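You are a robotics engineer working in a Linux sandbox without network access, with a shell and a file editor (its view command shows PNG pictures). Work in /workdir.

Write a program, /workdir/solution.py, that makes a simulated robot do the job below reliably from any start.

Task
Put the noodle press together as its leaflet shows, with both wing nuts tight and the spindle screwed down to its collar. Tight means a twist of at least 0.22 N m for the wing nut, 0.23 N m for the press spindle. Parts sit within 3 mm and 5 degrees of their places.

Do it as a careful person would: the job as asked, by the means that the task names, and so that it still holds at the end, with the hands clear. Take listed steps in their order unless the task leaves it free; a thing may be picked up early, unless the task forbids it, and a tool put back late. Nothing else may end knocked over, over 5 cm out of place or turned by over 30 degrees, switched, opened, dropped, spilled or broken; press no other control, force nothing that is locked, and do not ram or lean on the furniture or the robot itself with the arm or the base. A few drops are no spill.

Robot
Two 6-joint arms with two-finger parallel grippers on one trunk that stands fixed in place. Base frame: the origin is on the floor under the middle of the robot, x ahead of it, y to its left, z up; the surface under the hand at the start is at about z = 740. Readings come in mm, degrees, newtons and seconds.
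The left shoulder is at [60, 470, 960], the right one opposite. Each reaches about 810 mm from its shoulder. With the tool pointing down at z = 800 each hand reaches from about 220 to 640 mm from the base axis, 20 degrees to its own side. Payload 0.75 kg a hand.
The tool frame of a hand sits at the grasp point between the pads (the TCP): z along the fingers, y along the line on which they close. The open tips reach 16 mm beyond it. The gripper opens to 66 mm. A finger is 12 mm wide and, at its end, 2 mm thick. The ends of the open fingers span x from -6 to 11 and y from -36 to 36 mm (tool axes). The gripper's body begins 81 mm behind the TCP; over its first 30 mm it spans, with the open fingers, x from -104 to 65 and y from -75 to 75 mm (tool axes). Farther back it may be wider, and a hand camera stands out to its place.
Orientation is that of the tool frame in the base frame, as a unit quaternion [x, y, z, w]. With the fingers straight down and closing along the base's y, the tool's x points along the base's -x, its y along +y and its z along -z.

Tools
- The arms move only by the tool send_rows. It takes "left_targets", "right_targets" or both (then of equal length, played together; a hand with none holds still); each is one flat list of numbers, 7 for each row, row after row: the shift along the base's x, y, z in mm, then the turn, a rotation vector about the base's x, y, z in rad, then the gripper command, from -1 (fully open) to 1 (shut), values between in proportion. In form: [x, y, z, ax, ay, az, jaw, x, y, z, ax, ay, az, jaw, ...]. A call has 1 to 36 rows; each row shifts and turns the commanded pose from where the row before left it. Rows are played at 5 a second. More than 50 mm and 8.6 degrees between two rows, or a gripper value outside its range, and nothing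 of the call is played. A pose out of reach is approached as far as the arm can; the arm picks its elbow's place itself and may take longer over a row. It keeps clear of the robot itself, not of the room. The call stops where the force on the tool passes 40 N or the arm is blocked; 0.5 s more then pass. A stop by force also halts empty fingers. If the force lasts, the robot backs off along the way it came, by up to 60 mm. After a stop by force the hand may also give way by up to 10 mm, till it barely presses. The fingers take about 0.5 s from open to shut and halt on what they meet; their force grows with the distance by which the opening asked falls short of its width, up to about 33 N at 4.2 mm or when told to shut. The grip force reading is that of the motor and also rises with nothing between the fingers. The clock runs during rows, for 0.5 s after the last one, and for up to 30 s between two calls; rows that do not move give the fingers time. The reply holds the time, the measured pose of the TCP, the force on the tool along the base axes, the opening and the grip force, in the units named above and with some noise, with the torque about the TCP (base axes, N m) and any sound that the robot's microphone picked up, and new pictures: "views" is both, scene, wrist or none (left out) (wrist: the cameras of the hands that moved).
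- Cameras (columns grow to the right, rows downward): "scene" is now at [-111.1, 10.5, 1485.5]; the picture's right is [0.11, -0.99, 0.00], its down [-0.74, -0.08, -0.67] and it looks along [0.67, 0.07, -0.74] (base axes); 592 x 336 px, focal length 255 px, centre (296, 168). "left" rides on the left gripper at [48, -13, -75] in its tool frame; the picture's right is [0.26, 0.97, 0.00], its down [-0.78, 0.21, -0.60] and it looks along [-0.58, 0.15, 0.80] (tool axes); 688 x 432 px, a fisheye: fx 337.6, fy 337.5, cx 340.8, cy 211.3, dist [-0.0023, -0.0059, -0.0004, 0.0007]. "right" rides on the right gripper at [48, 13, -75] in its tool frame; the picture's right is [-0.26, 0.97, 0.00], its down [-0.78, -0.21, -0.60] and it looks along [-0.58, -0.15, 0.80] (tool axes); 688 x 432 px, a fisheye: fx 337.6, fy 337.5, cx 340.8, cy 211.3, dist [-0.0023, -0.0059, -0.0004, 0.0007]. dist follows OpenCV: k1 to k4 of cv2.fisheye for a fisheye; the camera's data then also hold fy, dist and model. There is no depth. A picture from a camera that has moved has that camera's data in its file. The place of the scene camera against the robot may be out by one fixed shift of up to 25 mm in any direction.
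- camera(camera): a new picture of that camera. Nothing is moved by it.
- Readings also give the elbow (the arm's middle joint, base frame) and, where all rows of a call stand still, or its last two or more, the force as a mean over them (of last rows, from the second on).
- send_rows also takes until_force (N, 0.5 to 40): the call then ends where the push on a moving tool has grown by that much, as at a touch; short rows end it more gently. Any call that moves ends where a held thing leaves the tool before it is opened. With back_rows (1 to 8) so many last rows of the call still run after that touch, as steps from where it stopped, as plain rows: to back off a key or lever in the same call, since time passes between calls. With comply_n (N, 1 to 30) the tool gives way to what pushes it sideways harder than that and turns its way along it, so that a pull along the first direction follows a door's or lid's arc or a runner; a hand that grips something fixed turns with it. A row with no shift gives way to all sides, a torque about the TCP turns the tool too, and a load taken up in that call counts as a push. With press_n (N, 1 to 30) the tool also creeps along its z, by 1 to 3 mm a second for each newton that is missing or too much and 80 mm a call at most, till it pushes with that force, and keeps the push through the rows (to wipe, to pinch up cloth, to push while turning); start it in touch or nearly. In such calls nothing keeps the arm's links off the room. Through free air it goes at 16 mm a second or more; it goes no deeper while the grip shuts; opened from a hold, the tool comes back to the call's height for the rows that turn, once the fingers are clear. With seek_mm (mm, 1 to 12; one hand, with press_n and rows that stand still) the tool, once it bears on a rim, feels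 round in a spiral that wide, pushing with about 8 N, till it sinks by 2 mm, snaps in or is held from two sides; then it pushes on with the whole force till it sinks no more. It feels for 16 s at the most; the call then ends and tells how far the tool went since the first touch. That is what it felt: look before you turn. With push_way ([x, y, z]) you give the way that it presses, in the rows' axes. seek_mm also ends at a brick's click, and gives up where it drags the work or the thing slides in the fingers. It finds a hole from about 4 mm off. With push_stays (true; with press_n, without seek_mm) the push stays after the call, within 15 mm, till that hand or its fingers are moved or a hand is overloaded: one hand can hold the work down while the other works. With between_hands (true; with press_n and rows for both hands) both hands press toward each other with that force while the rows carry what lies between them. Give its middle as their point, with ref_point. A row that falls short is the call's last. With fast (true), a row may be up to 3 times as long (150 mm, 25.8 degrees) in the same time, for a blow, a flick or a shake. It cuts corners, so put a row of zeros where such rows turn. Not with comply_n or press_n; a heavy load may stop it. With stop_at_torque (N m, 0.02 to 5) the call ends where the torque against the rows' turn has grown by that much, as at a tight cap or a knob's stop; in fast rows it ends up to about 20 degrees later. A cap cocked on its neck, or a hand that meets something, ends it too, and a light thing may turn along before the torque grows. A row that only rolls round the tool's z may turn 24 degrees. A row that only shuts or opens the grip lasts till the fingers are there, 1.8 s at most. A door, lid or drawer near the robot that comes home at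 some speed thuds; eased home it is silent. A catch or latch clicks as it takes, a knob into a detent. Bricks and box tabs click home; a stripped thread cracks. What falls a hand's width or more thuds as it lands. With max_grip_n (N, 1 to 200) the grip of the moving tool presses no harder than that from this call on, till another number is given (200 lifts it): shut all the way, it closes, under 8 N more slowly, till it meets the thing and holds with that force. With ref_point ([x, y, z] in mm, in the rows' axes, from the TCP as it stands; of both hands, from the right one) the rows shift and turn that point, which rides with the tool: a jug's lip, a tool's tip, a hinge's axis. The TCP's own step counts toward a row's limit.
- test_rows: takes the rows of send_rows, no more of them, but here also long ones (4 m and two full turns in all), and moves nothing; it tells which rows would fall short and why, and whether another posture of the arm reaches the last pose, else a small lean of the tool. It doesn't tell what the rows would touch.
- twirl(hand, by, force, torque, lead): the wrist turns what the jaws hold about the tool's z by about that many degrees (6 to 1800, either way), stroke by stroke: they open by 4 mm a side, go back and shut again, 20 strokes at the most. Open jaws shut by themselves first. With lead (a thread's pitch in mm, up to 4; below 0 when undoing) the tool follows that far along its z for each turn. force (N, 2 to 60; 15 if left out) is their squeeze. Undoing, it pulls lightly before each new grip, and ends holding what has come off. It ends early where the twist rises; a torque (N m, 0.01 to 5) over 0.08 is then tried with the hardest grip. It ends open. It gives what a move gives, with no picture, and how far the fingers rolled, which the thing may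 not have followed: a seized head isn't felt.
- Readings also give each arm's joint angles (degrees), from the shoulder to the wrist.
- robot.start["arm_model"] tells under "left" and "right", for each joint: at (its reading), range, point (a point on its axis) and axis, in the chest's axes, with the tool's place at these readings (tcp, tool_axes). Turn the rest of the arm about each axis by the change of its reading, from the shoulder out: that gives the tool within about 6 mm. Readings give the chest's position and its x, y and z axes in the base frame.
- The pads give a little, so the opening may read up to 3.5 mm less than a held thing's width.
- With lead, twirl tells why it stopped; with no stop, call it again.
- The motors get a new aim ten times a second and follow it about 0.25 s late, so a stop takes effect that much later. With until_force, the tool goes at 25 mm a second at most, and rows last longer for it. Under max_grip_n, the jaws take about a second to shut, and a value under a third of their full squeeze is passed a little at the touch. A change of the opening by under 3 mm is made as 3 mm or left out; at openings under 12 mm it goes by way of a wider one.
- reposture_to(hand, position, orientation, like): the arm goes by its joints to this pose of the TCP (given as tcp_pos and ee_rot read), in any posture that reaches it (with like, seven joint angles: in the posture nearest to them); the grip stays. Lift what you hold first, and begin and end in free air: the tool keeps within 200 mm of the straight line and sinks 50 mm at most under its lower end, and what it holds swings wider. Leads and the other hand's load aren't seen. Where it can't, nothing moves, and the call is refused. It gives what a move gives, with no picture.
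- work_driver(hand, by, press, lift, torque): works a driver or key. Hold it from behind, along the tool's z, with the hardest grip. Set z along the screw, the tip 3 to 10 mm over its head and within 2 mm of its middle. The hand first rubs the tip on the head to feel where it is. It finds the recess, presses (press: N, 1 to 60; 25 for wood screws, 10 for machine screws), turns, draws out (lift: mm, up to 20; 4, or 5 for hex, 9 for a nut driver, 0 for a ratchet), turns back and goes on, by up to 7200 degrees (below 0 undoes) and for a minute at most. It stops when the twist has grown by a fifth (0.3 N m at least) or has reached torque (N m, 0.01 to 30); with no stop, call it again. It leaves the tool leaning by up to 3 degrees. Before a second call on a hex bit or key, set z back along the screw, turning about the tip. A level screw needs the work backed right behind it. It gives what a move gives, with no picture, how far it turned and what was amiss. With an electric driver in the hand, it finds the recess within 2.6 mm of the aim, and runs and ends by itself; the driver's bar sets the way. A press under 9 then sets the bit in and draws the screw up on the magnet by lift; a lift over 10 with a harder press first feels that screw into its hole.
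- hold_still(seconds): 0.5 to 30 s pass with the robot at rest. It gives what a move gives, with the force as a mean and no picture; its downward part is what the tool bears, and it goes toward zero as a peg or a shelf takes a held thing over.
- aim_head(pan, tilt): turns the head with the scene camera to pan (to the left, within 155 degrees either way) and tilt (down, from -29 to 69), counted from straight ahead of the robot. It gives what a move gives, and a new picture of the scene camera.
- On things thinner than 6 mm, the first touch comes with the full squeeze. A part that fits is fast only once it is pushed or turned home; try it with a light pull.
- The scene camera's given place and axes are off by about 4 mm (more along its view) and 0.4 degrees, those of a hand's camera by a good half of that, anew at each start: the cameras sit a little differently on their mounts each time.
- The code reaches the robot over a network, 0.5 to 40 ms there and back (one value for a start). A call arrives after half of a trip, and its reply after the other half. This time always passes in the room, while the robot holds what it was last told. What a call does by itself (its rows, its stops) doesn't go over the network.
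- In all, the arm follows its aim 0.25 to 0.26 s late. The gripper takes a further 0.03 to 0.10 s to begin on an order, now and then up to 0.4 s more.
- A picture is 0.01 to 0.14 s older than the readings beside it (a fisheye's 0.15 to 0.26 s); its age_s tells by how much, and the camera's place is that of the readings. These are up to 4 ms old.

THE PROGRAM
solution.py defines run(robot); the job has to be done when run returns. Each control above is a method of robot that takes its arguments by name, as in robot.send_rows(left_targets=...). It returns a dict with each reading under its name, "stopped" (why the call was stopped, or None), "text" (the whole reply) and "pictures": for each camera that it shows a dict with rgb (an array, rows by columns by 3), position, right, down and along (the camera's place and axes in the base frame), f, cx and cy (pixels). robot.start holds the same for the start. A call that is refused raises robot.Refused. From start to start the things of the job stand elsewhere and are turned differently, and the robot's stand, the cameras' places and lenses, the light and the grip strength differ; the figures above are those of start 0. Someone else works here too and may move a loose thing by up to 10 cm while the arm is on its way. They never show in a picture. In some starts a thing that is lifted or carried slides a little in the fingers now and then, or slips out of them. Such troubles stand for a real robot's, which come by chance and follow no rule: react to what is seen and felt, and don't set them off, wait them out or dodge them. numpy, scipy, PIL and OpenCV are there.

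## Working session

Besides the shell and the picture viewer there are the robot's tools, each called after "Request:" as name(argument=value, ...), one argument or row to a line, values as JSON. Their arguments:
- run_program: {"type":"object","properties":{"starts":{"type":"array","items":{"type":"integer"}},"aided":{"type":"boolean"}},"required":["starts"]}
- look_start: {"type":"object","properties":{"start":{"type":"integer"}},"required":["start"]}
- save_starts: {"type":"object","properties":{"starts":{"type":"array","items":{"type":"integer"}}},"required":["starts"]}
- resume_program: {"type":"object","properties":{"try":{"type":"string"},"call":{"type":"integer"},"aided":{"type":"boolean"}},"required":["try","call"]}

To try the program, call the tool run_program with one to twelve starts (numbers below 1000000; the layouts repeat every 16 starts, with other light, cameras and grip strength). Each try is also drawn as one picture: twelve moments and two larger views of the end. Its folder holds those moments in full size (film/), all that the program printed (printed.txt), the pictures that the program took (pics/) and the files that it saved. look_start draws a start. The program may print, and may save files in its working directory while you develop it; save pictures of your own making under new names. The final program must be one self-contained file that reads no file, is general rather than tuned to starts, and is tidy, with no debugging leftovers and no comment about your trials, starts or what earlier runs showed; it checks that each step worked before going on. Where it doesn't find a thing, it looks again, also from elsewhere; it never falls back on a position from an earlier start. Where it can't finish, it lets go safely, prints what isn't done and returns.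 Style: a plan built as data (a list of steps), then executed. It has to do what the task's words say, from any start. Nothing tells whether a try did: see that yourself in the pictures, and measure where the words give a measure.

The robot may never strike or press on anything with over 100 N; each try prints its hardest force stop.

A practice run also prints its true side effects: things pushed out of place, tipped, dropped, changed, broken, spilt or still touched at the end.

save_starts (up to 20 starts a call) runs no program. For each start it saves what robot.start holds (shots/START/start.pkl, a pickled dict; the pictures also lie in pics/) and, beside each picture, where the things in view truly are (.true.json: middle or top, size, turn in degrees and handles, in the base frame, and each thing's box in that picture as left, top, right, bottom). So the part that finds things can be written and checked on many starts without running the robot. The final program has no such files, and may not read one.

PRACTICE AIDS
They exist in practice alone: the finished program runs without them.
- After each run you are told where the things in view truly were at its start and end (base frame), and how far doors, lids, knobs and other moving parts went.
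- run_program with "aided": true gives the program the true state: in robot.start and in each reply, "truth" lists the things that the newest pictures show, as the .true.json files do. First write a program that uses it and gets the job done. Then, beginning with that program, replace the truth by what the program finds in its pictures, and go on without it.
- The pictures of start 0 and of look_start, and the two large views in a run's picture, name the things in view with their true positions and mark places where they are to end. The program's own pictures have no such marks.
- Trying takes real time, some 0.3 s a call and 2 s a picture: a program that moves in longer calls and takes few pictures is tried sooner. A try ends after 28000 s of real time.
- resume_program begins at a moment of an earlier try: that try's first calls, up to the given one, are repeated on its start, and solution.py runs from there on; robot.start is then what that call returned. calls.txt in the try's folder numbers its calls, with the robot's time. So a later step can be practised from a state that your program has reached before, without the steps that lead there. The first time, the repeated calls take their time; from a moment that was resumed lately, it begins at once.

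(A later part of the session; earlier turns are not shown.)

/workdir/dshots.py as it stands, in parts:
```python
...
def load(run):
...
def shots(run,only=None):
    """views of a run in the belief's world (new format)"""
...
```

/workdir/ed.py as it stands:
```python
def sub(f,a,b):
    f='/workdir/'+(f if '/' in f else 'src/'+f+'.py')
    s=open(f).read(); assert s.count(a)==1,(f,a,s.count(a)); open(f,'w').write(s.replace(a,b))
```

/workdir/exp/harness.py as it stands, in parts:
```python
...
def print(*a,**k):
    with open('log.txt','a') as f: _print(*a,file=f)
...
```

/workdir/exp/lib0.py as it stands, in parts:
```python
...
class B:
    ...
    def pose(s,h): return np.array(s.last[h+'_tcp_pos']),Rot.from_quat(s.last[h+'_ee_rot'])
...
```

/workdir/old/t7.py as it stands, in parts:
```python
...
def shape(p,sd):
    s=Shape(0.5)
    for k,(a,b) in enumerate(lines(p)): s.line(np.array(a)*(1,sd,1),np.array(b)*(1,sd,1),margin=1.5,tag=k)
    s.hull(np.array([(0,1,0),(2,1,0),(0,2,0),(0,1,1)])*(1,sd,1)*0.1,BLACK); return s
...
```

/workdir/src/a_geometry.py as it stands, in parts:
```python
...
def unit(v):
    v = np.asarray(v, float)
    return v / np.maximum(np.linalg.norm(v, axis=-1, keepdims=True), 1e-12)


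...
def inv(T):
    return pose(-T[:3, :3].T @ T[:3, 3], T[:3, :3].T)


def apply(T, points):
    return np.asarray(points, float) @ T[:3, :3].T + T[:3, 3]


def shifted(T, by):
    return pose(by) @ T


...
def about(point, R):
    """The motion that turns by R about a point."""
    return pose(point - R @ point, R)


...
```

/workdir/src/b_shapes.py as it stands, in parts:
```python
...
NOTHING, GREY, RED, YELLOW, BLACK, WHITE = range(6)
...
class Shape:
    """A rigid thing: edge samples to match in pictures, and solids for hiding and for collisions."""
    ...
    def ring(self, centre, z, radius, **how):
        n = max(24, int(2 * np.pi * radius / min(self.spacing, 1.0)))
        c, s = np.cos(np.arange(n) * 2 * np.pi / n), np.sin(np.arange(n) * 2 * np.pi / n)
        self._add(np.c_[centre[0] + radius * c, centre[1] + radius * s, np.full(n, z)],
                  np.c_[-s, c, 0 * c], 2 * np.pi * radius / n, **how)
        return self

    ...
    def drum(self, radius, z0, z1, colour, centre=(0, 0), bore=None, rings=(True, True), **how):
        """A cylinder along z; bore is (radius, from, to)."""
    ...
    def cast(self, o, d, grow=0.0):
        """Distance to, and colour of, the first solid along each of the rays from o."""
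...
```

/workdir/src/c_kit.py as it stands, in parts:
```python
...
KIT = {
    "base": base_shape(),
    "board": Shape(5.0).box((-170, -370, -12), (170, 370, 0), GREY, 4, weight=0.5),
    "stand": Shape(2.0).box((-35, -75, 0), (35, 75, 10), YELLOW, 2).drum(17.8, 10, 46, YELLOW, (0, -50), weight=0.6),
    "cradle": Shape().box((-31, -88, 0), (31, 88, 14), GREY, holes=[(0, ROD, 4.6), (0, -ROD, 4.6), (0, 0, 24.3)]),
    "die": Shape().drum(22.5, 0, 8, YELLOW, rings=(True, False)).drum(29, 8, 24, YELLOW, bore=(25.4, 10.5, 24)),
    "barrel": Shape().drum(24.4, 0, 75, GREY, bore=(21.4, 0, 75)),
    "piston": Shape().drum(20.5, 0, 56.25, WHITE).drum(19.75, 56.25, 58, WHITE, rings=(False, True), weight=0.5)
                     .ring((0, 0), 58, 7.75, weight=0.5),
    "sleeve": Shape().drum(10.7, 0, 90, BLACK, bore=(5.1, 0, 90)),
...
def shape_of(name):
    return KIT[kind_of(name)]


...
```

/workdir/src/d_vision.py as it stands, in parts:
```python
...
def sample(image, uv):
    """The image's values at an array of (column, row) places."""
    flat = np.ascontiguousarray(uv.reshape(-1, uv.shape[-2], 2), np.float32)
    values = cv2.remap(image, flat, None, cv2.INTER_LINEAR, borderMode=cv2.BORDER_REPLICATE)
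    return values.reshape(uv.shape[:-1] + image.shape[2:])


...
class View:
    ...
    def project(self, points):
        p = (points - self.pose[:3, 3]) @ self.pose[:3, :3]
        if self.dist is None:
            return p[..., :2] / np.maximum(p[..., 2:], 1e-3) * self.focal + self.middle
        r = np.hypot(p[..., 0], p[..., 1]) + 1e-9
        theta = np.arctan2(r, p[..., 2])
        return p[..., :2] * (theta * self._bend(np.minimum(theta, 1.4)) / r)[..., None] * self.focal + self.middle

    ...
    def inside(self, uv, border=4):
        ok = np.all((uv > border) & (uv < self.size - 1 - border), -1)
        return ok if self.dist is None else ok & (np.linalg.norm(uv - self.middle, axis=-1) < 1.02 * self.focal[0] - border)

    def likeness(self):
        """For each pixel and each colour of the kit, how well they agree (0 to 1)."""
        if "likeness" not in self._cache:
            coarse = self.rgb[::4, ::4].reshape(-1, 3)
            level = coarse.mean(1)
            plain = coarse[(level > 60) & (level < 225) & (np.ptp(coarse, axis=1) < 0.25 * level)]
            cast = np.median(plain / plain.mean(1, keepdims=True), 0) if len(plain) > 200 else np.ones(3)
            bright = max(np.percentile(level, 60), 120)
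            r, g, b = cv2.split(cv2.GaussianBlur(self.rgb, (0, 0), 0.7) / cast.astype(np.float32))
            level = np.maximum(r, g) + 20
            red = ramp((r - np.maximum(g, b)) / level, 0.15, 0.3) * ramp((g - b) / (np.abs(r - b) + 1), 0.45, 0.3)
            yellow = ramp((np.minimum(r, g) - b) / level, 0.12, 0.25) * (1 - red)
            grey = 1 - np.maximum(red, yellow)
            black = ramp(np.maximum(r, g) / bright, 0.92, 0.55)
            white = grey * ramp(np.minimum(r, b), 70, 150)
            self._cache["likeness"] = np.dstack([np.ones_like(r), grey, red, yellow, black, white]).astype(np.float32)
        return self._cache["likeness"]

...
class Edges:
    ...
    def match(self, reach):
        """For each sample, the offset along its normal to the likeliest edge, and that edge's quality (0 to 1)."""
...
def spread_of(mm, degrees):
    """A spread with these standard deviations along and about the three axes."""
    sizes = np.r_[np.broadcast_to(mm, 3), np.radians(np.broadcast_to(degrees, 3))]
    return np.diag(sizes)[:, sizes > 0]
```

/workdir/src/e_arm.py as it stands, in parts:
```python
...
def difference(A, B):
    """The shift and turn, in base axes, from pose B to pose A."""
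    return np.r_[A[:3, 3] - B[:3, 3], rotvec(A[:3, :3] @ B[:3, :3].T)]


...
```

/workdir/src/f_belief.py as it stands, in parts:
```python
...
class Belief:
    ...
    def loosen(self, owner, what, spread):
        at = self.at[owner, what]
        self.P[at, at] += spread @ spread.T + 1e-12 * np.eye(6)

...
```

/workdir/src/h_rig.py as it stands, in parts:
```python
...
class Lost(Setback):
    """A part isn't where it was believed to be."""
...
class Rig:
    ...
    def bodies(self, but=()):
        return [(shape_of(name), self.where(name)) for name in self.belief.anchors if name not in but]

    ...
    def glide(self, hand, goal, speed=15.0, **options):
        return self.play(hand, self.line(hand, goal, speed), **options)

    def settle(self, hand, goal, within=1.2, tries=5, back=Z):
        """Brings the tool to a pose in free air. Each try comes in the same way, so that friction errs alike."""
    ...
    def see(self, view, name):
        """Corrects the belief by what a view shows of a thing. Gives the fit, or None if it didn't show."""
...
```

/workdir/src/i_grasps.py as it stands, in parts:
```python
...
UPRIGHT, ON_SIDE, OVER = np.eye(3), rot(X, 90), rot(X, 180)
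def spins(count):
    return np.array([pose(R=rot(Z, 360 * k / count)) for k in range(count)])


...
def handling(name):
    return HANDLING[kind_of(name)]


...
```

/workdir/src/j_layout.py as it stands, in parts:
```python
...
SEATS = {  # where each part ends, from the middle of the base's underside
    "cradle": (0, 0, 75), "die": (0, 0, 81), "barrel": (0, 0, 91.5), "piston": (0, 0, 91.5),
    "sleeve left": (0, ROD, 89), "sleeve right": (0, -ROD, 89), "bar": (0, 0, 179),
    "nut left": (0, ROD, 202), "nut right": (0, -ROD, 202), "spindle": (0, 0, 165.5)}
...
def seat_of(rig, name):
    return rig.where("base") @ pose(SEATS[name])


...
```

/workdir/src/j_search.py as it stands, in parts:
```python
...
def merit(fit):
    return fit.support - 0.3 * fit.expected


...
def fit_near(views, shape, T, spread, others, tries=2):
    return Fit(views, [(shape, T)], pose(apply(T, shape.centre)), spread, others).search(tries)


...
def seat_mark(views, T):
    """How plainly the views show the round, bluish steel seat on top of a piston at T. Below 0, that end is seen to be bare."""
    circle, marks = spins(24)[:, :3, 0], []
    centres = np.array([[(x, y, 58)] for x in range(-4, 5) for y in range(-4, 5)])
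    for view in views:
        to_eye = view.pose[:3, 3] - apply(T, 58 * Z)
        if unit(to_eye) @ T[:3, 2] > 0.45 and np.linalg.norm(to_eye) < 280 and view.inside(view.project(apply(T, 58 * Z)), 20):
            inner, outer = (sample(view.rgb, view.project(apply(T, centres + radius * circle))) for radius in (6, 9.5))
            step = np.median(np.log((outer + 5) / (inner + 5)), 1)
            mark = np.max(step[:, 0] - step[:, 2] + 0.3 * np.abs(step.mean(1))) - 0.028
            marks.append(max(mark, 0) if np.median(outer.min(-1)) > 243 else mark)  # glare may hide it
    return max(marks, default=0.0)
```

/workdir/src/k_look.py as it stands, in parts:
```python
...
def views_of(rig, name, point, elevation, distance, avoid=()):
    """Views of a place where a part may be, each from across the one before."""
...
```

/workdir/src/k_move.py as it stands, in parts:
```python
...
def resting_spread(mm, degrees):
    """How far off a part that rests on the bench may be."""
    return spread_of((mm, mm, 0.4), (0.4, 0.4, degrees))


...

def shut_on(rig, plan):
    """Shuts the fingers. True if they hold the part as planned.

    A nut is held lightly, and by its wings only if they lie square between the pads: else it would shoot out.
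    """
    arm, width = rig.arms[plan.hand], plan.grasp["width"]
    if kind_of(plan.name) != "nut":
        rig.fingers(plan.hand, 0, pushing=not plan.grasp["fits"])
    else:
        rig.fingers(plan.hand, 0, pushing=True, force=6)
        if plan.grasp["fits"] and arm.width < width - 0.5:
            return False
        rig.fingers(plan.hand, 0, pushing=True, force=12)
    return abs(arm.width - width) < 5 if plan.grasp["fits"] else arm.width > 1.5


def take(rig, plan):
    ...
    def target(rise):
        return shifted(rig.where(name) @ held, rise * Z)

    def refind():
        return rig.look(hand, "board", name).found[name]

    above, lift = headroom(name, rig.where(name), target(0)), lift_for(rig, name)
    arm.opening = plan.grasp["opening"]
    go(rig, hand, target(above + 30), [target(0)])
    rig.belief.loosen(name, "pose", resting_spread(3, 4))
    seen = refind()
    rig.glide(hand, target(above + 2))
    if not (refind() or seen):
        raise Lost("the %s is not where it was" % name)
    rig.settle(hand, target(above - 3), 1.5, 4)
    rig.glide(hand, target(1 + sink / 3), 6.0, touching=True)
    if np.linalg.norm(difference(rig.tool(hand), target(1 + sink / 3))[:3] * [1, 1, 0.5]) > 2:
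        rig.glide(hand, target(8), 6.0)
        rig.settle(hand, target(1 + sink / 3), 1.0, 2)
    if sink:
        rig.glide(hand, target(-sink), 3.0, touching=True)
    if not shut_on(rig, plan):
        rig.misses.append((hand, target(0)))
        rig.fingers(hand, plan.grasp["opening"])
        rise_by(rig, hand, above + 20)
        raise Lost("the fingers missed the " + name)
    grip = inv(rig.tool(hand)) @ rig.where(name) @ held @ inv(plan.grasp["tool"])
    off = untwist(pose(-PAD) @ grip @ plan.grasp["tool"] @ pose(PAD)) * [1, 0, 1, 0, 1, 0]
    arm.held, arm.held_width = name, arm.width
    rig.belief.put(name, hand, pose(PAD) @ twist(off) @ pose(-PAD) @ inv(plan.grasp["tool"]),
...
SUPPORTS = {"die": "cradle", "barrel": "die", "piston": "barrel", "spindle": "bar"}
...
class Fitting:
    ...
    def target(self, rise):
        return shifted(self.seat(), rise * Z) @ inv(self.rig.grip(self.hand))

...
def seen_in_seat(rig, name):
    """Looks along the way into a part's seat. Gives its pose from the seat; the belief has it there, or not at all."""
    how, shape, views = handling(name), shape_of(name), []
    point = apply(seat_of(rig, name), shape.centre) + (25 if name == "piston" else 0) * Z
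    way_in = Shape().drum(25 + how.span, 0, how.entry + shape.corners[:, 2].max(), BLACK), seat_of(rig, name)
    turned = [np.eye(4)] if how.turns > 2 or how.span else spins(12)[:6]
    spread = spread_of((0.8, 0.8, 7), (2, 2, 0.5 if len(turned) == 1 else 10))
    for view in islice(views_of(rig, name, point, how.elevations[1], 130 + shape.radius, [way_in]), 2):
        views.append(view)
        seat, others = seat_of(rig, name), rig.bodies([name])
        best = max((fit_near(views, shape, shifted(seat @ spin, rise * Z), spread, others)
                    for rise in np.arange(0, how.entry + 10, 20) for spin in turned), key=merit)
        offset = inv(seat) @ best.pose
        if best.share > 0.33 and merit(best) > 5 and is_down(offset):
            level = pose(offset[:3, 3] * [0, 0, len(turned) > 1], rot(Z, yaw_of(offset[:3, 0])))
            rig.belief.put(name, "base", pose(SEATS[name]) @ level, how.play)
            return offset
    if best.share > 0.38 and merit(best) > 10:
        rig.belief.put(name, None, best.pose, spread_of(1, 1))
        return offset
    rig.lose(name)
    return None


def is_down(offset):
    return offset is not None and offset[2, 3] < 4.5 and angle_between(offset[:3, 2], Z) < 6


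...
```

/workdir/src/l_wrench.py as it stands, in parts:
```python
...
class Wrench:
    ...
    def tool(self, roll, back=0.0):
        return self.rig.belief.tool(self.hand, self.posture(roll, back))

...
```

View /workdir/pics/a.png

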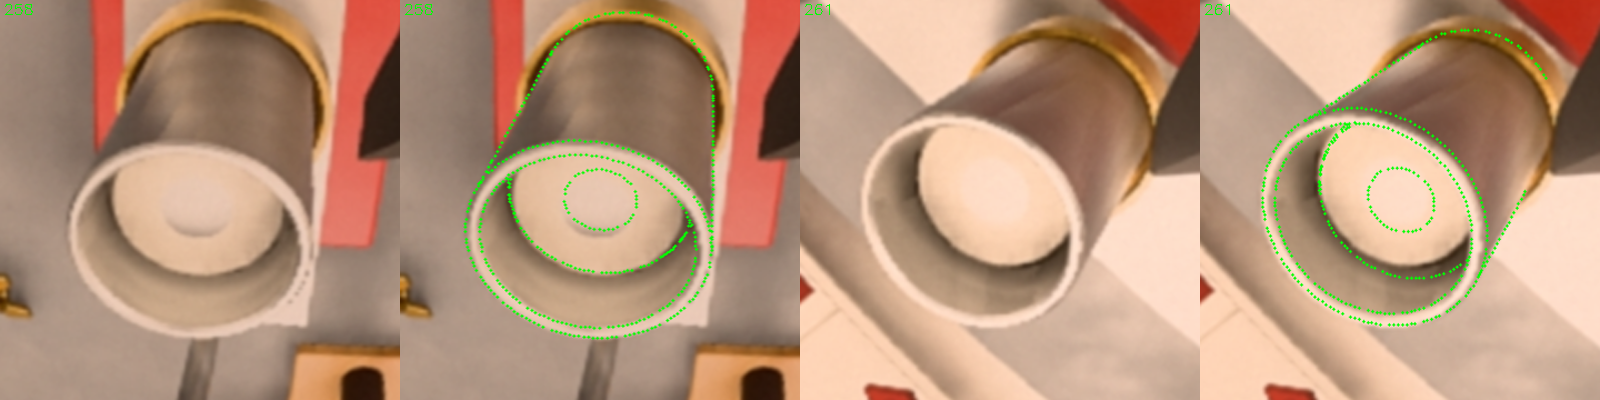

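```bash
cd /workdir && cat > t2.py <<'E'
from dshots import *
import re,sys
for run in sorted(r.split('/')[-1] for r in glob.glob('runs/03[4-9]_*')):
    try: L=open('runs/%s/log.txt'%run).read().split('\n')
    except: continue
    ks=[k for k,l in enumerate(L) if 'seen_in_seat piston' in l][:2]
    ns=[]
    for k in ks:
        j=k-1
        while ' look ' in L[j] and 'piston' not in L[j]: ns.append(int(re.match(r' #(\d+)',L[j]).group(1))); j-=1
    if not ns: continue
    S=shots(run,ns); out=[]
    for n,v in sorted(S.items()):
        seat=v.things['base']@pose(SEATS['piston']); others=[(shape_of(k),T) for k,T in v.things.items() if k!='piston']
        sp=spread_of((0.8,0.8,7),(2,2,0.5))
        best=max((fit_near([v],KIT['piston'],shifted(seat,r*Z),sp,others) for r in np.arange(0,handling('piston').entry+10,20)),key=merit)
        c=v.project(apply(seat,58*Z)).astype(int)
        out.append('#%d sh%.2f m%.0f z%.0f lk%.1f'%(n,best.share,merit(best),(inv(seat)@best.pose)[2,3],v.likeness()[c[1],c[0],WHITE]))
    print(run,' | '.join(out))
E
python3 t2.py; grep -n "SEATS\b" src/*.py | head -3; sed -n 1,60p src/i_grasps.py
```

```text
src/j_layout.py:5:SEATS = {  # where each part ends, from the middle of the base's underside
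src/j_layout.py:19:    return rig.where("base") @ pose(SEATS[name])
src/k_move.py:280:            rig.belief.put(name, "base", pose(SEATS[name]) @ level, how.play)


# -------------------------------------------------------------------- grasps
PAD = np.array([3.5, 0, 8.0])  # the middle of a finger's end, in the tool frame
# A grasp, in the part's frame: the tool's pose as the fingers begin to shut (first) and once they hold; the part's width there;
# the fingers' opening before; and whether it holds the part exactly enough to fit it, or only serves to move it.
GRASP = np.dtype([("first", float, (4, 4)), ("tool", float, (4, 4)), ("cost", float), ("width", float), ("opening", float), ("fits", bool)])
STOP_OVER = 2.5  # the cost of setting a part down on the way
UPRIGHT, ON_SIDE, OVER = np.eye(3), rot(X, 90), rot(X, 180)


def spins(count):
    return np.array([pose(R=rot(Z, 360 * k / count)) for k in range(count)])


def resting(shape, R, point):
    """The pose of a shape, turned by R, whose middle is over a point and whose underside is level with it."""
    return pose(point - R @ shape.centre + Z * (R[2] @ shape.centre - (shape.corners @ R[2]).min()), R)


def pinches(points, width, opening, leans, closing=X, approach=-Z, fits=True):
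    """Grasps with the pads at one of the (x, y, z, cost) points, the tool leaning about the closing line."""
    leans = sorted({sign * lean for lean in leans for sign in (1, -1)})
    upright = np.c_[np.cross(closing, approach), closing, approach]
    tools = [(pose(point[:3], rot(closing, lean) @ upright) @ pose(-PAD), point[3] + 0.3 * (lean / 60) ** 2) for point in points for lean in leans]
    return np.array([(tool, tool, cost, width, opening, fits) for tool, cost in tools], GRASP)


class Handling:
    """How a kind of part is held and fitted.

    turns: how often it is alike in a full turn; length: given if its two ends are alike; rests: how it can lie, besides upright;
    topples: tilts from which it falls upright; sink: how much lower than the grasp the fingertips feel for what it lies on;
    entry: how far over its seat it begins to go in; falls: the least and the most that it may be let go over its seat;
    span: how far its holes are from its middle; slack: its play in its seat;
    elevations: from how high it is best seen going in, and once it is in.
    """

    def __init__(self, kind, grasps, turns, entry, elevations, slack, falls=(0, 0), span=0, length=0, rests=(), topples=(), sink=0):
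        grasps = np.concatenate(grasps)
        self.grasps = grasps[PALM_CLOUD.clearance(grasps["tool"], [(KIT[kind], np.eye(4))]) > 4]
        self.turns, self.entry, self.elevations, self.falls, self.span, self.sink = turns, entry, elevations, falls, span, sink
        self.rests, self.topples = [UPRIGHT, *rests], list(topples)
        self.play = spread_of((slack, slack, 0.5), (0.3, 0.3, 0.3))
        self.likes = spins(turns)
        if length:
            self.likes = np.vstack([self.likes, self.likes @ about(length / 2 * Z, OVER)])


HANDLING = {kind: Handling(kind, **how) for kind, how in {
    "cradle": dict(grasps=[pinches([(x, 0, z, 0.1 * (z - 10)) for x in (-27.6, 27.6) for z in (10.5, 12.5)], 6.7, 26, range(0, 51, 5))],
                   turns=2, entry=135, elevations=(10, 30), slack=0.3, falls=(0, 100), span=ROD, sink=2.5),
    "die": dict(grasps=[pinches([(0, 0, 19, 0)], 58, 66, range(0, 71, 5)),
                        pinches([(x, 0, 21, 0.8) for x in (-27, 27)], 4, 20, range(0, 56, 5), fits=False),
                        pinches([(0, 0, 11, 0)], 58, 66, range(115, 181, 5), fits=False)],
                turns=24, entry=8, elevations=(22, 30), slack=0.4, topples=[rot(X, 70)]),
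    "barrel": dict(grasps=[pinches([(0, 0, 63, 0), (0, 0, 50, 0.1)], 48.8, 66, range(0, 91, 10))],
                   turns=24, entry=15.5, elevations=(20, 30), slack=1.0, length=75, rests=[ON_SIDE]),
    "piston": dict(grasps=[pinches([(0, 0, 52, 0)], 41, 58, range(0, 91, 10)),
                           pinches([(0, 0, z, 0.3) for z in (8, 29)], 41, 58, range(60, 181, 10), fits=False)],Traceback (most recent call last):
  File "/workdir/t2.py", line 12, in <module>
    S=shots(run,ns); out=[]
  File "/workdir/dshots.py", line 53, in shots
    p=s['picture']; k=min(range(len(files)),key=lambda k:np.abs(np.array(metas[k]['position'])-p['position']).sum()+50*np.abs(np.array(metas[k]['along'])-p['along']).sum()+0.001*abs(int(files[k].split('/')[-1][:3] if files[k].split('/')[-1][3]=='_' else files[k].split('/')[-1][:4])-s['n']))
                      ~~~^^^^^^^^^^^^^^^^^^^^^^^^^^^^^^^^^^^^^^^^^^^^^^^^^^^^^^^^^^^^^^^^^^^^^^^^^^^^^^^^^^^^^^^^^^^^^^^^^^^^^^^^^^^^^^^^^^^^^^^^^^^^^^^^^^^^^^^^^^^^^^^^^^^^^^^^^^^^^^^^^^^^^^^^^^^^^^^^^^^^^^^^^^^^^^^^^^^^^^^^^^^^^^^^^^^^^^^^^^^^^^^^^^^^^^^^^^^^^^^^^^^^^^^^^^^^^^^^^^^^^^^^^^
ValueError: min() iterable argument is empty
```

```bash
cd /workdir; df -h . | tail -1; for r in runs/03[4-9]_*; do echo -n "$r:$(ls $r/pics 2>/dev/null | wc -l) "; done; sed -i 's/^    if not ns: continue/    if not ns or len(glob.glob("runs\/%s\/pics\/*"%run))<10: continue/' t2.py && python3 t2.py 2>&1 | cut -c1-220 | tail -30
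```

```text
/dev/vda        252G  4.8G   77G   6% /
runs/034_start10:0 runs/034_start11:0 runs/034_start13:0 runs/034_start14:0 runs/035_start13:0 runs/036_start13:0 runs/037_start1:0 runs/037_start11:0 runs/037_start13:0 runs/037_start14:0 runs/037_start15:0 runs/037_start2:0 runs/037_start3:0 runs/037_start5:0 runs/038_start16:28 runs/038_start17:264 runs/038_start18:212 runs/038_start19:24 runs/038_start21:296 runs/038_start22:256 runs/038_start24:28 runs/038_start27:312 runs/038_start28:24 runs/038_start29:82 runs/038_start30:314 runs/038_start31:24 runs/039_start32:598 runs/039_start35:268 runs/039_start38:296 runs/039_start40:268 runs/039_start44:290 runs/039_start47:246 038_start17 #165 sh0.46 m11 z-4 lk1.0
038_start18 #185 sh0.49 m13 z-5 lk1.0
038_start21 #167 sh0.37 m12 z24 lk1.0 | #170 sh0.48 m12 z-4 lk1.0
038_start22 #212 sh0.39 m14 z19 lk1.0 | #214 sh0.41 m6 z-3 lk1.0
038_start27 #206 sh0.42 m19 z24 lk1.0 | #209 sh0.38 m13 z25 lk1.0
038_start30 #196 sh0.49 m10 z-3 lk1.0
039_start32 #258 sh0.30 m1 z25 lk1.0 | #261 sh0.26 m-1 z-2 lk1.0 | #325 sh0.25 m1 z-2 lk1.0 | #327 sh0.27 m-0 z-0 lk1.0 | #329 sh0.23 m-2 z0 lk1.0
039_start35 #197 sh0.53 m12 z-4 lk1.0
039_start38 #192 sh0.37 m12 z22 lk1.0 | #194 sh0.46 m9 z-3 lk1.0
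039_start40 #187 sh0.43 m20 z23 lk1.0 | #190 sh0.41 m17 z23 lk1.0
039_start44 #233 sh0.39 m14 z21 lk1.0 | #235 sh0.49 m11 z-4 lk1.0
039_start47 #168 sh0.57 m15 z-6 lk1.0
```

```bash
cd /workdir && sed -n 60,80p src/i_grasps.py | cut -c1-200; sed -n 1,20p src/j_layout.py; cat > t2.py <<'E'
from dshots import *
import re,sys
M={'old':KIT['piston'],'one':Shape().drum(20.4,0,57,WHITE),'mix':Shape().drum(20.4,0,57,WHITE).ring((0,0),57,7.75,weight=0.2)}
for run in sorted(r.split('/')[-1] for r in glob.glob('runs/03[8-9]_*')):
    if len(glob.glob("runs/%s/pics/*"%run))<100: continue
    L=open('runs/%s/log.txt'%run).read().split('\n')
    def before(key,m):
        ns=[]
        for k in [k for k,l in enumerate(L) if key in l][:m]:
            j=k-1
            while ' look ' not in L[j]: j-=1
            c=0
            while ' look ' in L[j] and 'piston' not in L[j] and c<2: ns.append(int(re.match(r' #(\d+)',L[j]).group(1))); j-=1; c+=1
        return ns
    pos,neg,ex=before('seen_in_seat piston',2),before('examine barrel True',1),before('examine piston True',1)
    S=shots(run,pos+neg+ex); out=[]
    for n,v in sorted(S.items()):
        if n in ex:
            others=[(shape_of(k),T) for k,T in v.things.items() if k not in('piston','board')]
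            if 'piston' in v.things: out.append('ex '+'/'.join('%.2f'%fit_near([v],m,v.things['piston'],spread_of(3,3),others).share for m in M.values()))
            continue
        others=[(shape_of(k),T) for k,T in v.things.items() if k not in('piston','barrel')]
        fb=fit_near([v],KIT['barrel'],v.things['barrel'],spread_of((2,2,1),0.5),others); B=fb.pose
        if B[2,2]<0: B=B@about(37.5*Z,OVER)
        seat=B@pose(np.array(SEATS['piston'])-SEATS['barrel']); others.append((KIT['barrel'],B))
        fs=[fit_near([v],m,seat,spread_of((0.6,0.6,2),(1,1,0.5)),others) for m in M.values()]
        out.append('%s '%('POS' if n in pos else 'neg')+'/'.join('%.2f'%f.share for f in fs)+' s%.0f z%.0f'%(fs[1].support,(inv(seat)@fs[1].pose)[2,3]))
    print(run[4:],' | '.join(out))
E
python3 t2.py 2>&1 | cut -c1-330
```

```text
                           pinches([(0, 0, z, 0.3) for z in (8, 29)], 41, 58, range(60, 181, 10), fits=False)],
                   turns=24, entry=75, elevations=(18, 58), slack=0.6, falls=(36, 42), rests=[ON_SIDE]),
    "sleeve": dict(grasps=[pinches([(0, 0, 76, 0), (0, 0, 60, 0.2)], 21.4, 38, range(0, 91, 10))],
                   turns=24, entry=121, elevations=(10, 30), slack=0.6, falls=(0, 30), length=90, rests=[ON_SIDE]),
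    "bar": dict(grasps=[pinches([(0, y, 12, (y / 50) ** 2) for y in range(-45, 46, 15)], 32, 50, range(0, 56, 5)),
                        *(pinches([(7, 0, 8, 0)], 16, 30, range(0, 56, 5), closing, -X, False) for closing in (Z, -Z))],
                turns=2, entry=31, elevations=(10, 25), slack=0.3, span=ROD, topples=[rot(Y, 50)], sink=2.5),
    "nut": dict(grasps=[pinches([(0, y, 16, 0.1 * abs(y) + abs(roll) / 40) for y in (-6, -2, 2, 6)], 39, 52, range(0, 151, 5 + abs(roll) // 5),
                                rot(Z, roll) @ X) for roll in (-10, 0, 10)],
                turns=2, entry=8, elevations=(12, 20), slack=0.3, falls=(0, 2), rests=[ON_SIDE], sink=7),
    "spindle": dict(grasps=[pinches([(0, y, 73, abs(y) / 50) for y in (-15, 0, 15)], 16, 34, range(0, 56, 5)),
                            pinches([(x, 0, 39.5, 1) for x in (-3, 3)], 17.4, 34, range(55, 131, 5), Y)],
                    turns=2, entry=29.5, elevations=(25, 20), slack=0.3, falls=(0, 10), rests=[rot(Y, 91)]),
}.items()}


def handling(name):
    return HANDLING[kind_of(name)]


def rough_grasps(rig, name):


# ---------------------------------------------------------------- the bench
BOARD_TOP, TABLE_TOP = 752.0, 740.0
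SEATS = {  # where each part ends, from the middle of the base's underside
    "cradle": (0, 0, 75), "die": (0, 0, 81), "barrel": (0, 0, 91.5), "piston": (0, 0, 91.5),
    "sleeve left": (0, ROD, 89), "sleeve right": (0, -ROD, 89), "bar": (0, 0, 179),
    "nut left": (0, ROD, 202), "nut right": (0, -ROD, 202), "spindle": (0, 0, 165.5)}
ON_STAND = {"sleeve left": (0, 58, 10), "sleeve right": (0, 8, 10), "spindle": (0, -50, 10)}
FLOORS = (  # what loose parts may lie on: a thing, the corners of a level patch in its frame, and that patch's height
    ("board", (-240, -500), (185, 540), TABLE_TOP), ("board", (-170, -370), (170, 370), BOARD_TOP),
    ("stand", (-35, -75), (35, 75), BOARD_TOP + 10), ("base", (-60, -105), (60, 105), BOARD_TOP + 18.4))
OVERLOOKS = (  # two sets of points on the board, over which the hands see all of the bench
    ((0, 400, 0), (0, 210, 0), (-90, 20, 0), (-20, -330, 0), (70, -110, 0)),
    ((70, 430, 0), (-110, 330, 0), (90, 110, 0), (-120, -170, 0), (50, -400, 0)))


def seat_of(rig, name):
    return rig.where("base") @ pose(SEATS[name])

start17 neg 0.33/0.33/0.33 s24 z-0 | neg 0.00/0.00/0.00 s0 z0 | ex 0.65/0.74/0.72 | ex 0.64/0.67/0.65 | POS 0.44/0.51/0.48 s24 z-1
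start18 neg 0.00/0.00/0.00 s0 z0 | neg 0.01/0.01/0.01 s0 z0 | ex 0.65/0.84/0.80 | ex 0.65/0.76/0.74 | POS 0.44/0.54/0.49 s24 z-2
start21 neg 0.00/0.00/0.00 s0 z0 | neg 0.00/0.01/0.01 s0 z-0 | ex 0.05/0.05/0.05 | ex 0.14/0.16/0.16 | POS 0.40/0.57/0.51 s25 z-1 | POS 0.47/0.62/0.56 s27 z-2
start22 neg 0.00/0.00/0.00 s0 z-0 | neg 0.00/0.01/0.01 s0 z-0 | ex 0.68/0.83/0.80 | ex 0.74/0.87/0.84 | POS 0.37/0.56/0.51 s25 z-0 | POS 0.39/0.48/0.41 s18 z-0
start27 neg 0.00/0.00/0.00 s0 z-0 | neg 0.01/0.01/0.01 s0 z-0 | ex 0.40/0.48/0.46 | ex 0.46/0.43/0.43 | POS 0.50/0.65/0.59 s29 z-2 | POS 0.40/0.53/0.50 s24 z-2
start30 neg 0.00/0.00/0.00 s0 z0 | neg 0.03/0.03/0.02 s1 z-0 | ex 0.59/0.72/0.69 | ex 0.65/0.70/0.68 | POS 0.40/0.47/0.42 s22 z-1
start32 neg 0.00/0.00/0.00 s0 z-0 | neg 0.01/0.02/0.01 s1 z-0 | ex 0.54/0.65/0.64 | ex 0.48/0.62/0.60 | POS 0.28/0.36/0.34 s16 z0 | POS 0.28/0.41/0.37 s18 z-1 | POS 0.28/0.37/0.34 s17 z0 | POS 0.31/0.37/0.35 s13 z-1
start35 neg 0.00/0.00/0.00 s0 z-0 | neg 0.02/0.02/0.02 s1 z-0 | ex 0.53/0.69/0.66 | ex 0.72/0.81/0.78 | POS 0.44/0.58/0.52 s26 z-1
start38 neg 0.01/0.01/0.01 s0 z0 | neg 0.01/0.01/0.01 s0 z-0 | ex 0.55/0.62/0.61 | ex 0.75/0.84/0.82 | POS 0.39/0.49/0.45 s22 z-0 | POS 0.45/0.57/0.51 s21 z-1
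start40 neg 0.00/0.00/0.00 s0 z-0 | neg 0.01/0.02/0.02 s1 z0 | ex 0.67/0.80/0.77 | ex 0.71/0.83/0.80 | POS 0.41/0.62/0.55 s27 z-1 | POS 0.46/0.64/0.57 s27 z-2
start44 neg 0.01/0.00/0.00 s0 z0 | neg 0.02/0.02/0.02 s1 z-0 | ex 0.43/0.50/0.48 | ex 0.59/0.53/0.53 | POS 0.38/0.52/0.46 s24 z-1 | POS 0.45/0.59/0.53 s23 z-1
start47 neg 0.00/0.00/0.00 s0 z0 | neg 0.01/0.02/0.02 s1 z-0 | ex 0.51/0.63/0.61 | ex 0.59/0.67/0.66 | POS 0.43/0.56/0.51 s26 z-1
```

```bash
cd /workdir && nproc; cat > t3.py <<'E'
from dshots import *
import re,sys
def casts(v,tol):
    coarse = v.rgb[::4, ::4].reshape(-1, 3); level = coarse.mean(1)
    m=(level > 60) & (level < 225) & (np.ptp(coarse, axis=1) < tol * level); plain=coarse[m]
    return np.median(plain / plain.mean(1, keepdims=True), 0)
for run in sorted(r.split('/')[-1] for r in glob.glob('runs/03[8-9]_*')):
    if len(glob.glob("runs/%s/pics/*"%run))<100: continue
    ns=[s['n'] for s in pickle.load(open('runs/%s/shots.pkl'%run,'rb'))][2:90:3]
    S=shots(run,ns); o=[]
    for cam in ('left','right'):
        R=[]
        for v in S.values():
            if v.owner!=cam: continue
            # board pixels
            P=apply(v.things['board'],np.c_[np.random.uniform(-160,160,1500),np.random.uniform(-360,360,1500),np.zeros(1500)]); uv=v.project(P); e=v.pose[:3,3]
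            ok=v.inside(uv)&(v.cast([(shape_of(k),T) for k,T in v.things.items() if k!='board']+v.blockers,unit(P-e))[0]>np.linalg.norm(P-e,axis=1))
            if ok.sum()<50: continue
            c=sample(v.rgb,uv[ok][None])[0]; b=np.median(c/c.mean(1,keepdims=True),0)
            R.append([x[0]-x[2] for x in (b,casts(v,0.25),casts(v,0.36))])
        R=np.array(R); o.append(cam[0]+' '+' '.join('%.2f±%.2f'%(m,s) for m,s in zip(R.mean(0),R.std(0))))
    print(run[4:],' | '.join(o))
E
python3 t3.py 2>&1 | cut -c1-330
```

```text
2
start17 l -0.06±0.00 -0.03±0.02 -0.03±0.02 | r -0.07±0.01 -0.04±0.03 -0.04±0.03
start18 l -0.13±0.00 -0.11±0.03 -0.11±0.03 | r -0.08±0.01 -0.03±0.04 -0.03±0.04
start21 l -0.04±0.00 0.01±0.02 0.01±0.02 | r -0.09±0.00 -0.06±0.02 -0.06±0.02
start22 l -0.06±0.00 -0.02±0.02 -0.01±0.03 | r -0.12±0.00 -0.08±0.02 -0.08±0.02
start27 l 0.12±0.00 0.15±0.02 0.17±0.03 | r 0.08±0.00 0.13±0.02 0.13±0.02
start30 l 0.07±0.00 0.13±0.02 0.14±0.02 | r 0.09±0.00 0.14±0.02 0.15±0.02
start32 l 0.28±0.00 0.24±0.02 0.29±0.01 | r 0.11±0.00 0.15±0.02 0.16±0.02
start35 l 0.03±0.00 0.06±0.03 0.06±0.03 | r -0.02±0.00 0.03±0.03 0.03±0.03
start38 l -0.04±0.00 0.01±0.02 0.01±0.02 | r -0.01±0.00 0.05±0.02 0.06±0.02
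start40 l 0.01±0.01 0.05±0.02 0.05±0.02 | r -0.03±0.01 0.02±0.02 0.02±0.02
start44 l -0.02±0.01 0.03±0.03 0.03±0.03 | r 0.03±0.01 0.08±0.03 0.09±0.03
start47 l -0.08±0.00 -0.05±0.03 -0.05±0.03 | r -0.08±0.00 -0.03±0.03 -0.03±0.03
```

```bash
cd /workdir && cat > t4.py <<'E'
from dshots import *
import re,sys
for run in sorted(r.split('/')[-1] for r in glob.glob('runs/03[8-9]_*')):
    if len(glob.glob("runs/%s/pics/*"%run))<100: continue
    L=open('runs/%s/log.txt'%run).read().split('\n'); out=[]
    alln=[s['n'] for s in pickle.load(open('runs/%s/shots.pkl'%run,'rb'))]
    for k in [k for k,l in enumerate(L) if 'examine piston True' in l][:2]:
        ns=[int(re.match(r' #(\d+)',l).group(1)) for l in L[:k] if ' look ' in l][-2:]
        nx=alln[alln.index(ns[-1])+1]; S=shots(run,ns+[nx]); T=S[nx].things['piston']
        for n in ns:
            v=S[n]; c=np.median(sample(v.rgb,v.project(apply(T,58*Z+9.5*spins(24)[:,:3,0]))[None])[0],0)
            out.append('%.3f %s/%s'%(seat_mark([v],T),c.astype(int),np.percentile(v.rgb,99.5,(0,1)).astype(int)))
    print(run[4:],' | '.join(out))
E
python3 t4.py 2>&1 | cut -c1-330
```

```text
start17 0.165 [249 247 233]/[254 254 254] | 0.212 [201 199 187]/[251 250 245]
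start18 0.021 [253 254 254]/[254 254 254] | 0.087 [234 238 236]/[234 239 238]
start21 0.108 [231 228 218]/[232 229 223] | 0.029 [245 242 233]/[249 246 242]
start22 0.018 [254 254 254]/[254 254 254] | 0.023 [254 253 248]/[254 254 254]
start27 0.000 [254 245 222]/[254 247 223] | 0.127 [159 145 116]/[254 254 231]
start30 -0.004 [254 252 229]/[254 254 244] | 0.065 [252 247 224]/[254 254 248]
start32 0.002 [254 219 185]/[254 229 199] | -0.029 [254 223 195]/[254 223 197]
start35 0.011 [248 243 228]/[249 245 233] | 0.120 [243 236 215]/[254 253 247]
start38 0.106 [242 241 226]/[243 241 226] | 0.076 [235 234 223]/[240 240 236]
start40 0.014 [250 246 236]/[254 254 253] | 0.069 [218 213 199]/[240 236 230]
start44 0.000 [254 253 250]/[254 253 250] | 0.068 [176 166 153]/[245 243 242] | 0.285 [193 186 172]/[230 228 225] | 0.000 [253 252 247]/[254 252 248]
start47 0.091 [180 183 171]/[222 227 221] | 0.147 [230 234 223]/[231 236 231]
```

```bash
cd /workdir && cat > e1.py <<'E'
from ed import sub
sub('c_kit','''Shape().drum(20.5, 0, 56.25, WHITE).drum(19.75, 56.25, 58, WHITE, rings=(False, True), weight=0.5)
                     .ring((0, 0), 58, 7.75, weight=0.5),''','''Shape().drum(20.4, 0, 57.5, WHITE),''')
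sub('d_vision','np.ptp(coarse, axis=1) < 0.25 * level','np.ptp(coarse, axis=1) < 0.4 * level')
sub('j_search','np.median(outer.min(-1)) > 243','np.median(outer.max(-1)) > 240')
sub('k_move','''def shut_on(rig, plan):''','''def push_down(rig, hand, depth):
    rig.glide(hand, shifted(rig.belief.tool(hand, rig.arms[hand].aim), -depth * Z), 3.0, touching=True)


def descend(rig, hand, goal):
    """Lowers a hand to a pose. If friction leaves it short, it is sent further, for as long as it follows."""
    rig.glide(hand, goal, 6.0, touching=True)
    before, short = np.inf, rig.tool(hand)[2, 3] - goal[2, 3]
    while 2.5 < short < before - 1:
        push_down(rig, hand, min(short, 5))
        before, short = short, rig.tool(hand)[2, 3] - goal[2, 3]


def shut_on(rig, plan):''')
sub('k_move','''    seen = refind()
    rig.glide(hand, target(above + 2))
    if not (refind() or seen):
        raise Lost("the %s is not where it was" % name)
    rig.settle(hand, target(above - 3), 1.5, 4)
    rig.glide(hand, target(1 + sink / 3), 6.0, touching=True)
    if np.linalg.norm(difference(rig.tool(hand), target(1 + sink / 3))[:3] * [1, 1, 0.5]) > 2:
        rig.glide(hand, target(8), 6.0)
        rig.settle(hand, target(1 + sink / 3), 1.0, 2)
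    if sink:
        rig.glide(hand, target(-sink), 3.0, touching=True)
''','''    seen, lead = refind(), np.zeros(3)
    for _ in range(3):
        rig.glide(hand, target(above + 2))
        if not (refind() or seen):
            raise Lost("the %s is not where it was" % name)
        rig.settle(hand, target(above - 3), 1.5, 4)
        descend(rig, hand, shifted(target(1 + sink / 3), lead))
        off = difference(rig.tool(hand), target(1 + sink / 3))[:3]
        if np.linalg.norm((off * [1, 1, 0.5]) @ target(0)[:3, :3] * [1, 0.6, 1]) < 2.5:
            break
        seen, lead = False, lead - np.clip(off, -4, 4) * [0.6, 0.6, 0]
        rig.belief.loosen(name, "pose", resting_spread(2, 3))
    if sink:
        push_down(rig, hand, 1 + 4 * sink / 3)
''')
sub('k_move','''    spread = spread_of((0.8, 0.8, 7), (2, 2, 0.5 if len(turned) == 1 else 10))
    for view in islice(views_of(rig, name, point, how.elevations[1], 130 + shape.radius, [way_in]), 2):
        views.append(view)
        seat, others = seat_of(rig, name), rig.bodies([name])
        best = max((fit_near(views, shape, shifted(seat @ spin, rise * Z), spread, others)
                    for rise in np.arange(0, how.entry + 10, 20) for spin in turned), key=merit)
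        offset = inv(seat) @ best.pose
        if best.share > 0.33 and merit(best) > 5 and is_down(offset):
''','''    rises = [(0, 2.5), (50, 7), (70, 7)] if name == "piston" else [(rise, 7) for rise in np.arange(0, how.entry + 10, 20)]
    for view in islice(views_of(rig, name, point, how.elevations[1], 130 + shape.radius, [way_in]), 2):
        if name == "piston":  # it is judged against the barrel, in one view at a time
            rig.see(view, "barrel")
            views.clear()
        views.append(view)
        seat, others = seat_of(rig, name), rig.bodies([name])
        best = max((fit_near(views, shape, shifted(seat @ spin, rise * Z), spread_of((0.8, 0.8, blur), (2, 2, 0.5 if len(turned) == 1 else 10)), others)
                    for rise, blur in rises for spin in turned), key=merit)
        offset = inv(seat) @ best.pose
        if is_down(offset) and (best.share > 0.25 if name == "piston" else best.share > 0.33 and merit(best) > 5):
''')
E
python3 e1.py && sed -i "s/^M=.*/M={'one':KIT['piston'],'two':KIT['piston']}/" t2.py && python3 t2.py | sed 's/\/0\.[0-9]*//g' | cut -c1-200; grep -h "seen_in_seat" runs/03[89]_*/log.txt | grep -v piston | awk '{print $2,($3=="None"||$4=="None")?"None":"ok"}' | sort | uniq -c
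```

```text
start17 neg 0.32 s23 z-0 | neg 0.00 s0 z0 | ex 0.72 | ex 0.67 | POS 0.52 s24 z-2
start18 neg 0.00 s0 z0 | neg 0.01 s0 z0 | ex 0.83 | ex 0.75 | POS 0.53 s24 z-2
start21 neg 0.01 s0 z0 | neg 0.00 s0 z-0 | ex 0.05 | ex 0.17 | POS 0.57 s25 z-1 | POS 0.62 s27 z-2
start22 neg 0.00 s0 z0 | neg 0.01 s0 z-0 | ex 0.82 | ex 0.87 | POS 0.57 s26 z-1 | POS 0.46 s17 z-1
start27 neg 0.00 s0 z-0 | neg 0.01 s1 z-0 | ex 0.48 | ex 0.51 | POS 0.67 s30 z-2 | POS 0.52 s24 z-2
start30 neg 0.00 s0 z0 | neg 0.03 s1 z-0 | ex 0.71 | ex 0.70 | POS 0.48 s22 z-2
start32 neg 0.00 s0 z0 | neg 0.01 s1 z0 | ex 0.72 | ex 0.71 | POS 0.49 s22 z-0 | POS 0.58 s26 z-2 | POS 0.50 s22 z-0 | POS 0.54 s20 z-2
start35 neg 0.00 s0 z-0 | neg 0.02 s1 z-0 | ex 0.68 | ex 0.81 | POS 0.56 s26 z-1
start38 neg 0.01 s0 z0 | neg 0.01 s0 z0 | ex 0.62 | ex 0.84 | POS 0.49 s22 z-1 | POS 0.55 s20 z-1
start40 neg 0.00 s0 z0 | neg 0.01 s1 z-0 | ex 0.79 | ex 0.83 | POS 0.60 s27 z-2 | POS 0.62 s27 z-2
start44 neg 0.00 s0 z0 | neg 0.02 s1 z-0 | ex 0.42 | ex 0.53 | POS 0.51 s24 z-1 | POS 0.59 s22 z-1
start47 neg 0.00 s0 z-0 | neg 0.01 s1 z0 | ex 0.62 | ex 0.67 | POS 0.55 s25 z-2
     11 bar ok
     12 barrel ok
      1 cradle None
     12 cradle ok
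     12 die ok
     43 nut ok
     22 sleeve ok
     23 spindle ok
```

```bash
cd /workdir && cat > e2.py <<'E'
from ed import sub
sub('k_move','''    rises = [(0, 2.5), (50, 7), (70, 7)] if name == "piston" else [(rise, 7) for rise in np.arange(0, how.entry + 10, 20)]
''','''    rises = [(rise, 7) for rise in np.arange(0, how.entry + 10, 20)]
    if name == "piston":  # in between, the barrel's rim would pass for its top
        rises = [(0, 2.5), (50, 7), (70, 7)]
''')
sub('k_move','''        if name == "piston":  # it is judged against the barrel, in one view at a time
            rig.see(view, "barrel")
            views.clear()
''','''        if name in SUPPORTS:
            rig.see(view, SUPPORTS[name])
''')
sub('k_move','''if is_down(offset) and (best.share > 0.25 if name == "piston" else best.share > 0.33 and merit(best) > 5):''','''if best.share > 0.33 and merit(best) > 4 and is_down(offset):''')
E
python3 e2.py && cat exp/full.py && ./mk.sh full && cat src/l_wrench.py; cat mk.sh
```

```text
def main(robot): steps(Rig(robot))


# ------------------------------------------------------------------- screwing
class Wrench:
    """Screws a wing nut or the spindle down: the two fingers are the pins of a wrench, which the tool's roll turns.

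    That also works with the tool leaning, as it must at the far end of the arm's reach.
    """
    # grip: the height on the part, once it is down, at which the pins bear; depth: how far their tips reach past it;
    # pins: their opening; clear, back: the opening and the retreat that free them for the way back;
    # wings: the part's axis that they push on; pitch and travel: of the thread; step: degrees for each row
    KINDS = {"nut": dict(grip=12.5, depth=2.5, pins=26, clear=34, back=30, wings=0, pitch=1.25, travel=7, step=7.2),
             "spindle": dict(grip=75, depth=19, pins=42, clear=42, back=50, wings=1, pitch=1.5, travel=8.5, step=4)}
    END, SWEEP, LIMIT = 125, 250, 170  # rolls: where a stroke ends, how long it is, and how far the wrist may go
    TIGHT = 0.38  # N m over the twist that it runs with; some of it is lost between fingers and wings

    def __init__(self, rig, name):
        self.rig, self.name = rig, name
        self.__dict__.update(self.KINDS[kind_of(name)])
        self.running = []  # the twist at the end of each free stroke
        cost, self.hand, self.lean = min(self.stances(), key=lambda stance: stance[0])
        if not np.isfinite(cost):
            raise Setback("the %s is out of reach" % name)
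        self.arm = rig.arms[self.hand]

    def point(self):
        return apply(seat_of(self.rig, self.name), (self.grip - self.travel) * Z)

    def postures(self, hand, lean, back, rolls):
        q = self.rig.belief.joints(hand, pose(self.point(), lean) @ pose((self.depth - 16.3 - back) * Z))
        return np.array([np.r_[q[:5], np.radians(roll)] for roll in rolls])

    def stances(self):
        """(cost, hand, the tool's lean) for all ways to stand over the part."""
        rig, rolls = self.rig, np.linspace(-self.END, self.END, 11)
        bodies = rig.keep_out + rig.bodies([self.name])
        for hand in HANDS:
            out = unit((self.point() - shoulder(hand)) * [1, 1, 0])
            for tilt in range(0, 40, 2):
                lean = rot(np.cross(out, Z), tilt) @ np.c_[-out, np.cross(Z, out), -Z]
                q = np.vstack([self.postures(hand, lean, back, rolls) for back in (0, self.back + 15)])
                room = hand_clearance(*rig.belief.links(hand, q), self.clear, bodies).min()
                yield strain(q).max() + (tilt / 15) ** 2 + np.exp(-max(room, -3) / 3), hand, lean

    def posture(self, roll, back=0.0):
        return self.postures(self.hand, self.lean, back, [roll])[0]

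    def tool(self, roll, back=0.0):
        return self.rig.belief.tool(self.hand, self.posture(roll, back))

    def rolled(self):
        return np.degrees(self.arm.aim[5])

    def twist(self):
        return -np.array(self.rig.reply[self.hand + "_wrist_torque"]) @ self.rig.tool(self.hand)[:3, 2]

    def roll(self, to, step, **options):
        rolls = np.linspace(self.rolled(), to, 1 + max(1, int(np.ceil(abs(to - self.rolled()) / step))))[1:]
        return self.rig.play(self.hand, [np.r_[self.arm.aim[:5], np.radians(roll)] for roll in rolls], touching=True, **options)

    def across(self):
        """The roll at which the fingers stand on either side of the part's wings."""
        wings = self.rig.where(self.name)[:3, self.wings]
        return min(range(-165, 15, 5), key=lambda roll: abs(self.tool(roll)[:3, 1] @ wings))

    def approach(self):
        rig, hand = self.rig, self.hand
        self.arm.opening = FULL_OPENING
        go(rig, hand, self.tool(self.across(), self.back + 15), [self.tool(roll) for roll in np.linspace(-self.END, self.END, 7)])
        rig.anchor(hand)
        rig.belief.loosen(self.name, "pose", spread_of((0.3, 0.3, 0.5), (0.3, 0.3, 10)))
        rig.look(hand, self.name)
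        self.arm.opening = self.clear
        rig.settle(hand, self.tool(self.across(), self.back), 1.5, 3, -self.lean[:, 2])

    def engage(self):
        """Brings the pins down between the wings. True if they got there."""
        rig, arm = self.rig, self.arm
        if not rig.glide(self.hand, self.tool(self.rolled()), 12.0, touching=True):
            return False
        arm.side, arm.opening = np.zeros(6), self.pins
        if not rig.play(self.hand, [], still=2):
            return False
        return arm.width < self.pins + 4 and np.linalg.norm(difference(rig.tool(self.hand), self.tool(self.rolled()))[:3]) < 9

    def release(self):
        """Takes the pins off the wings, and up."""
        self.roll(self.rolled() - 24, 12)
        self.arm.opening = self.clear
        for _ in range(3):  # a call ends early when the part is felt to leave the fingers
            if self.rig.glide(self.hand, self.tool(self.rolled(), self.back), 14.0, touching=True):
                break

    def tighten(self):
        """Turns on in small steps from where the twist began to rise. True if the part became tight."""
        free = np.clip(np.median(self.running or [0.15]), 0.08, 0.22)
        self.arm.aim = self.posture(self.rolled())
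        for count in range(50):
            self.roll(self.rolled() + 1.3, 2)
            if self.twist() > free + self.TIGHT:
                return True
            if self.rolled() > self.LIMIT or count > 6 and self.twist() < free + 0.08:
                break
        return False

    def run(self):
        """True if the part became tight; False if the pins lost it on the way."""
        self.approach()
        tight = False
        for _ in range(int(2 * self.travel / self.pitch) + 6):
            engaged = self.engage()
            runs = engaged and self.roll(self.END, self.step, stop_at_torque=0.16)
            if runs:
                self.running.append(self.twist())
            elif engaged:
                tight = self.tighten()
            self.release()
            if not runs:
                break
            self.roll(self.END - self.SWEEP, 22)
            self.arm.bias[:5] += 0.3 * (self.arm.aim - self.arm.q)[:5]
        self.rig.glide(self.hand, self.tool(self.rolled(), self.back + 15), 12.0)
        jolted(self.rig)
        return tight


def screw(rig, name):
    """Puts a nut or the spindle on its thread, screws it tight, and sees that it is all the way down."""
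    fit(rig, name)
    wrench = Wrench(rig, name)
    for _ in range(8):
        if wrench.run():
            break
        fit(rig, name)
    else:
        raise Setback("the %s didn't become tight" % name)
    offset = seen_in_seat(rig, name)
    if offset is None or offset[2, 3] > 1.5 - wrench.travel:
        raise Setback("the %s is tight, but not down" % name)
#!/bin/sh
# mk.sh [exp file]: build solution.py from src (+ harness + experiment)
cd /workdir; if [ -n "$1" ]; then cat src/*.py exp/harness.py exp/$1.py > solution.py; else cat src/*.py > solution.py; fi; python3 -m py_compile solution.py && rm -rf __pycache__
```

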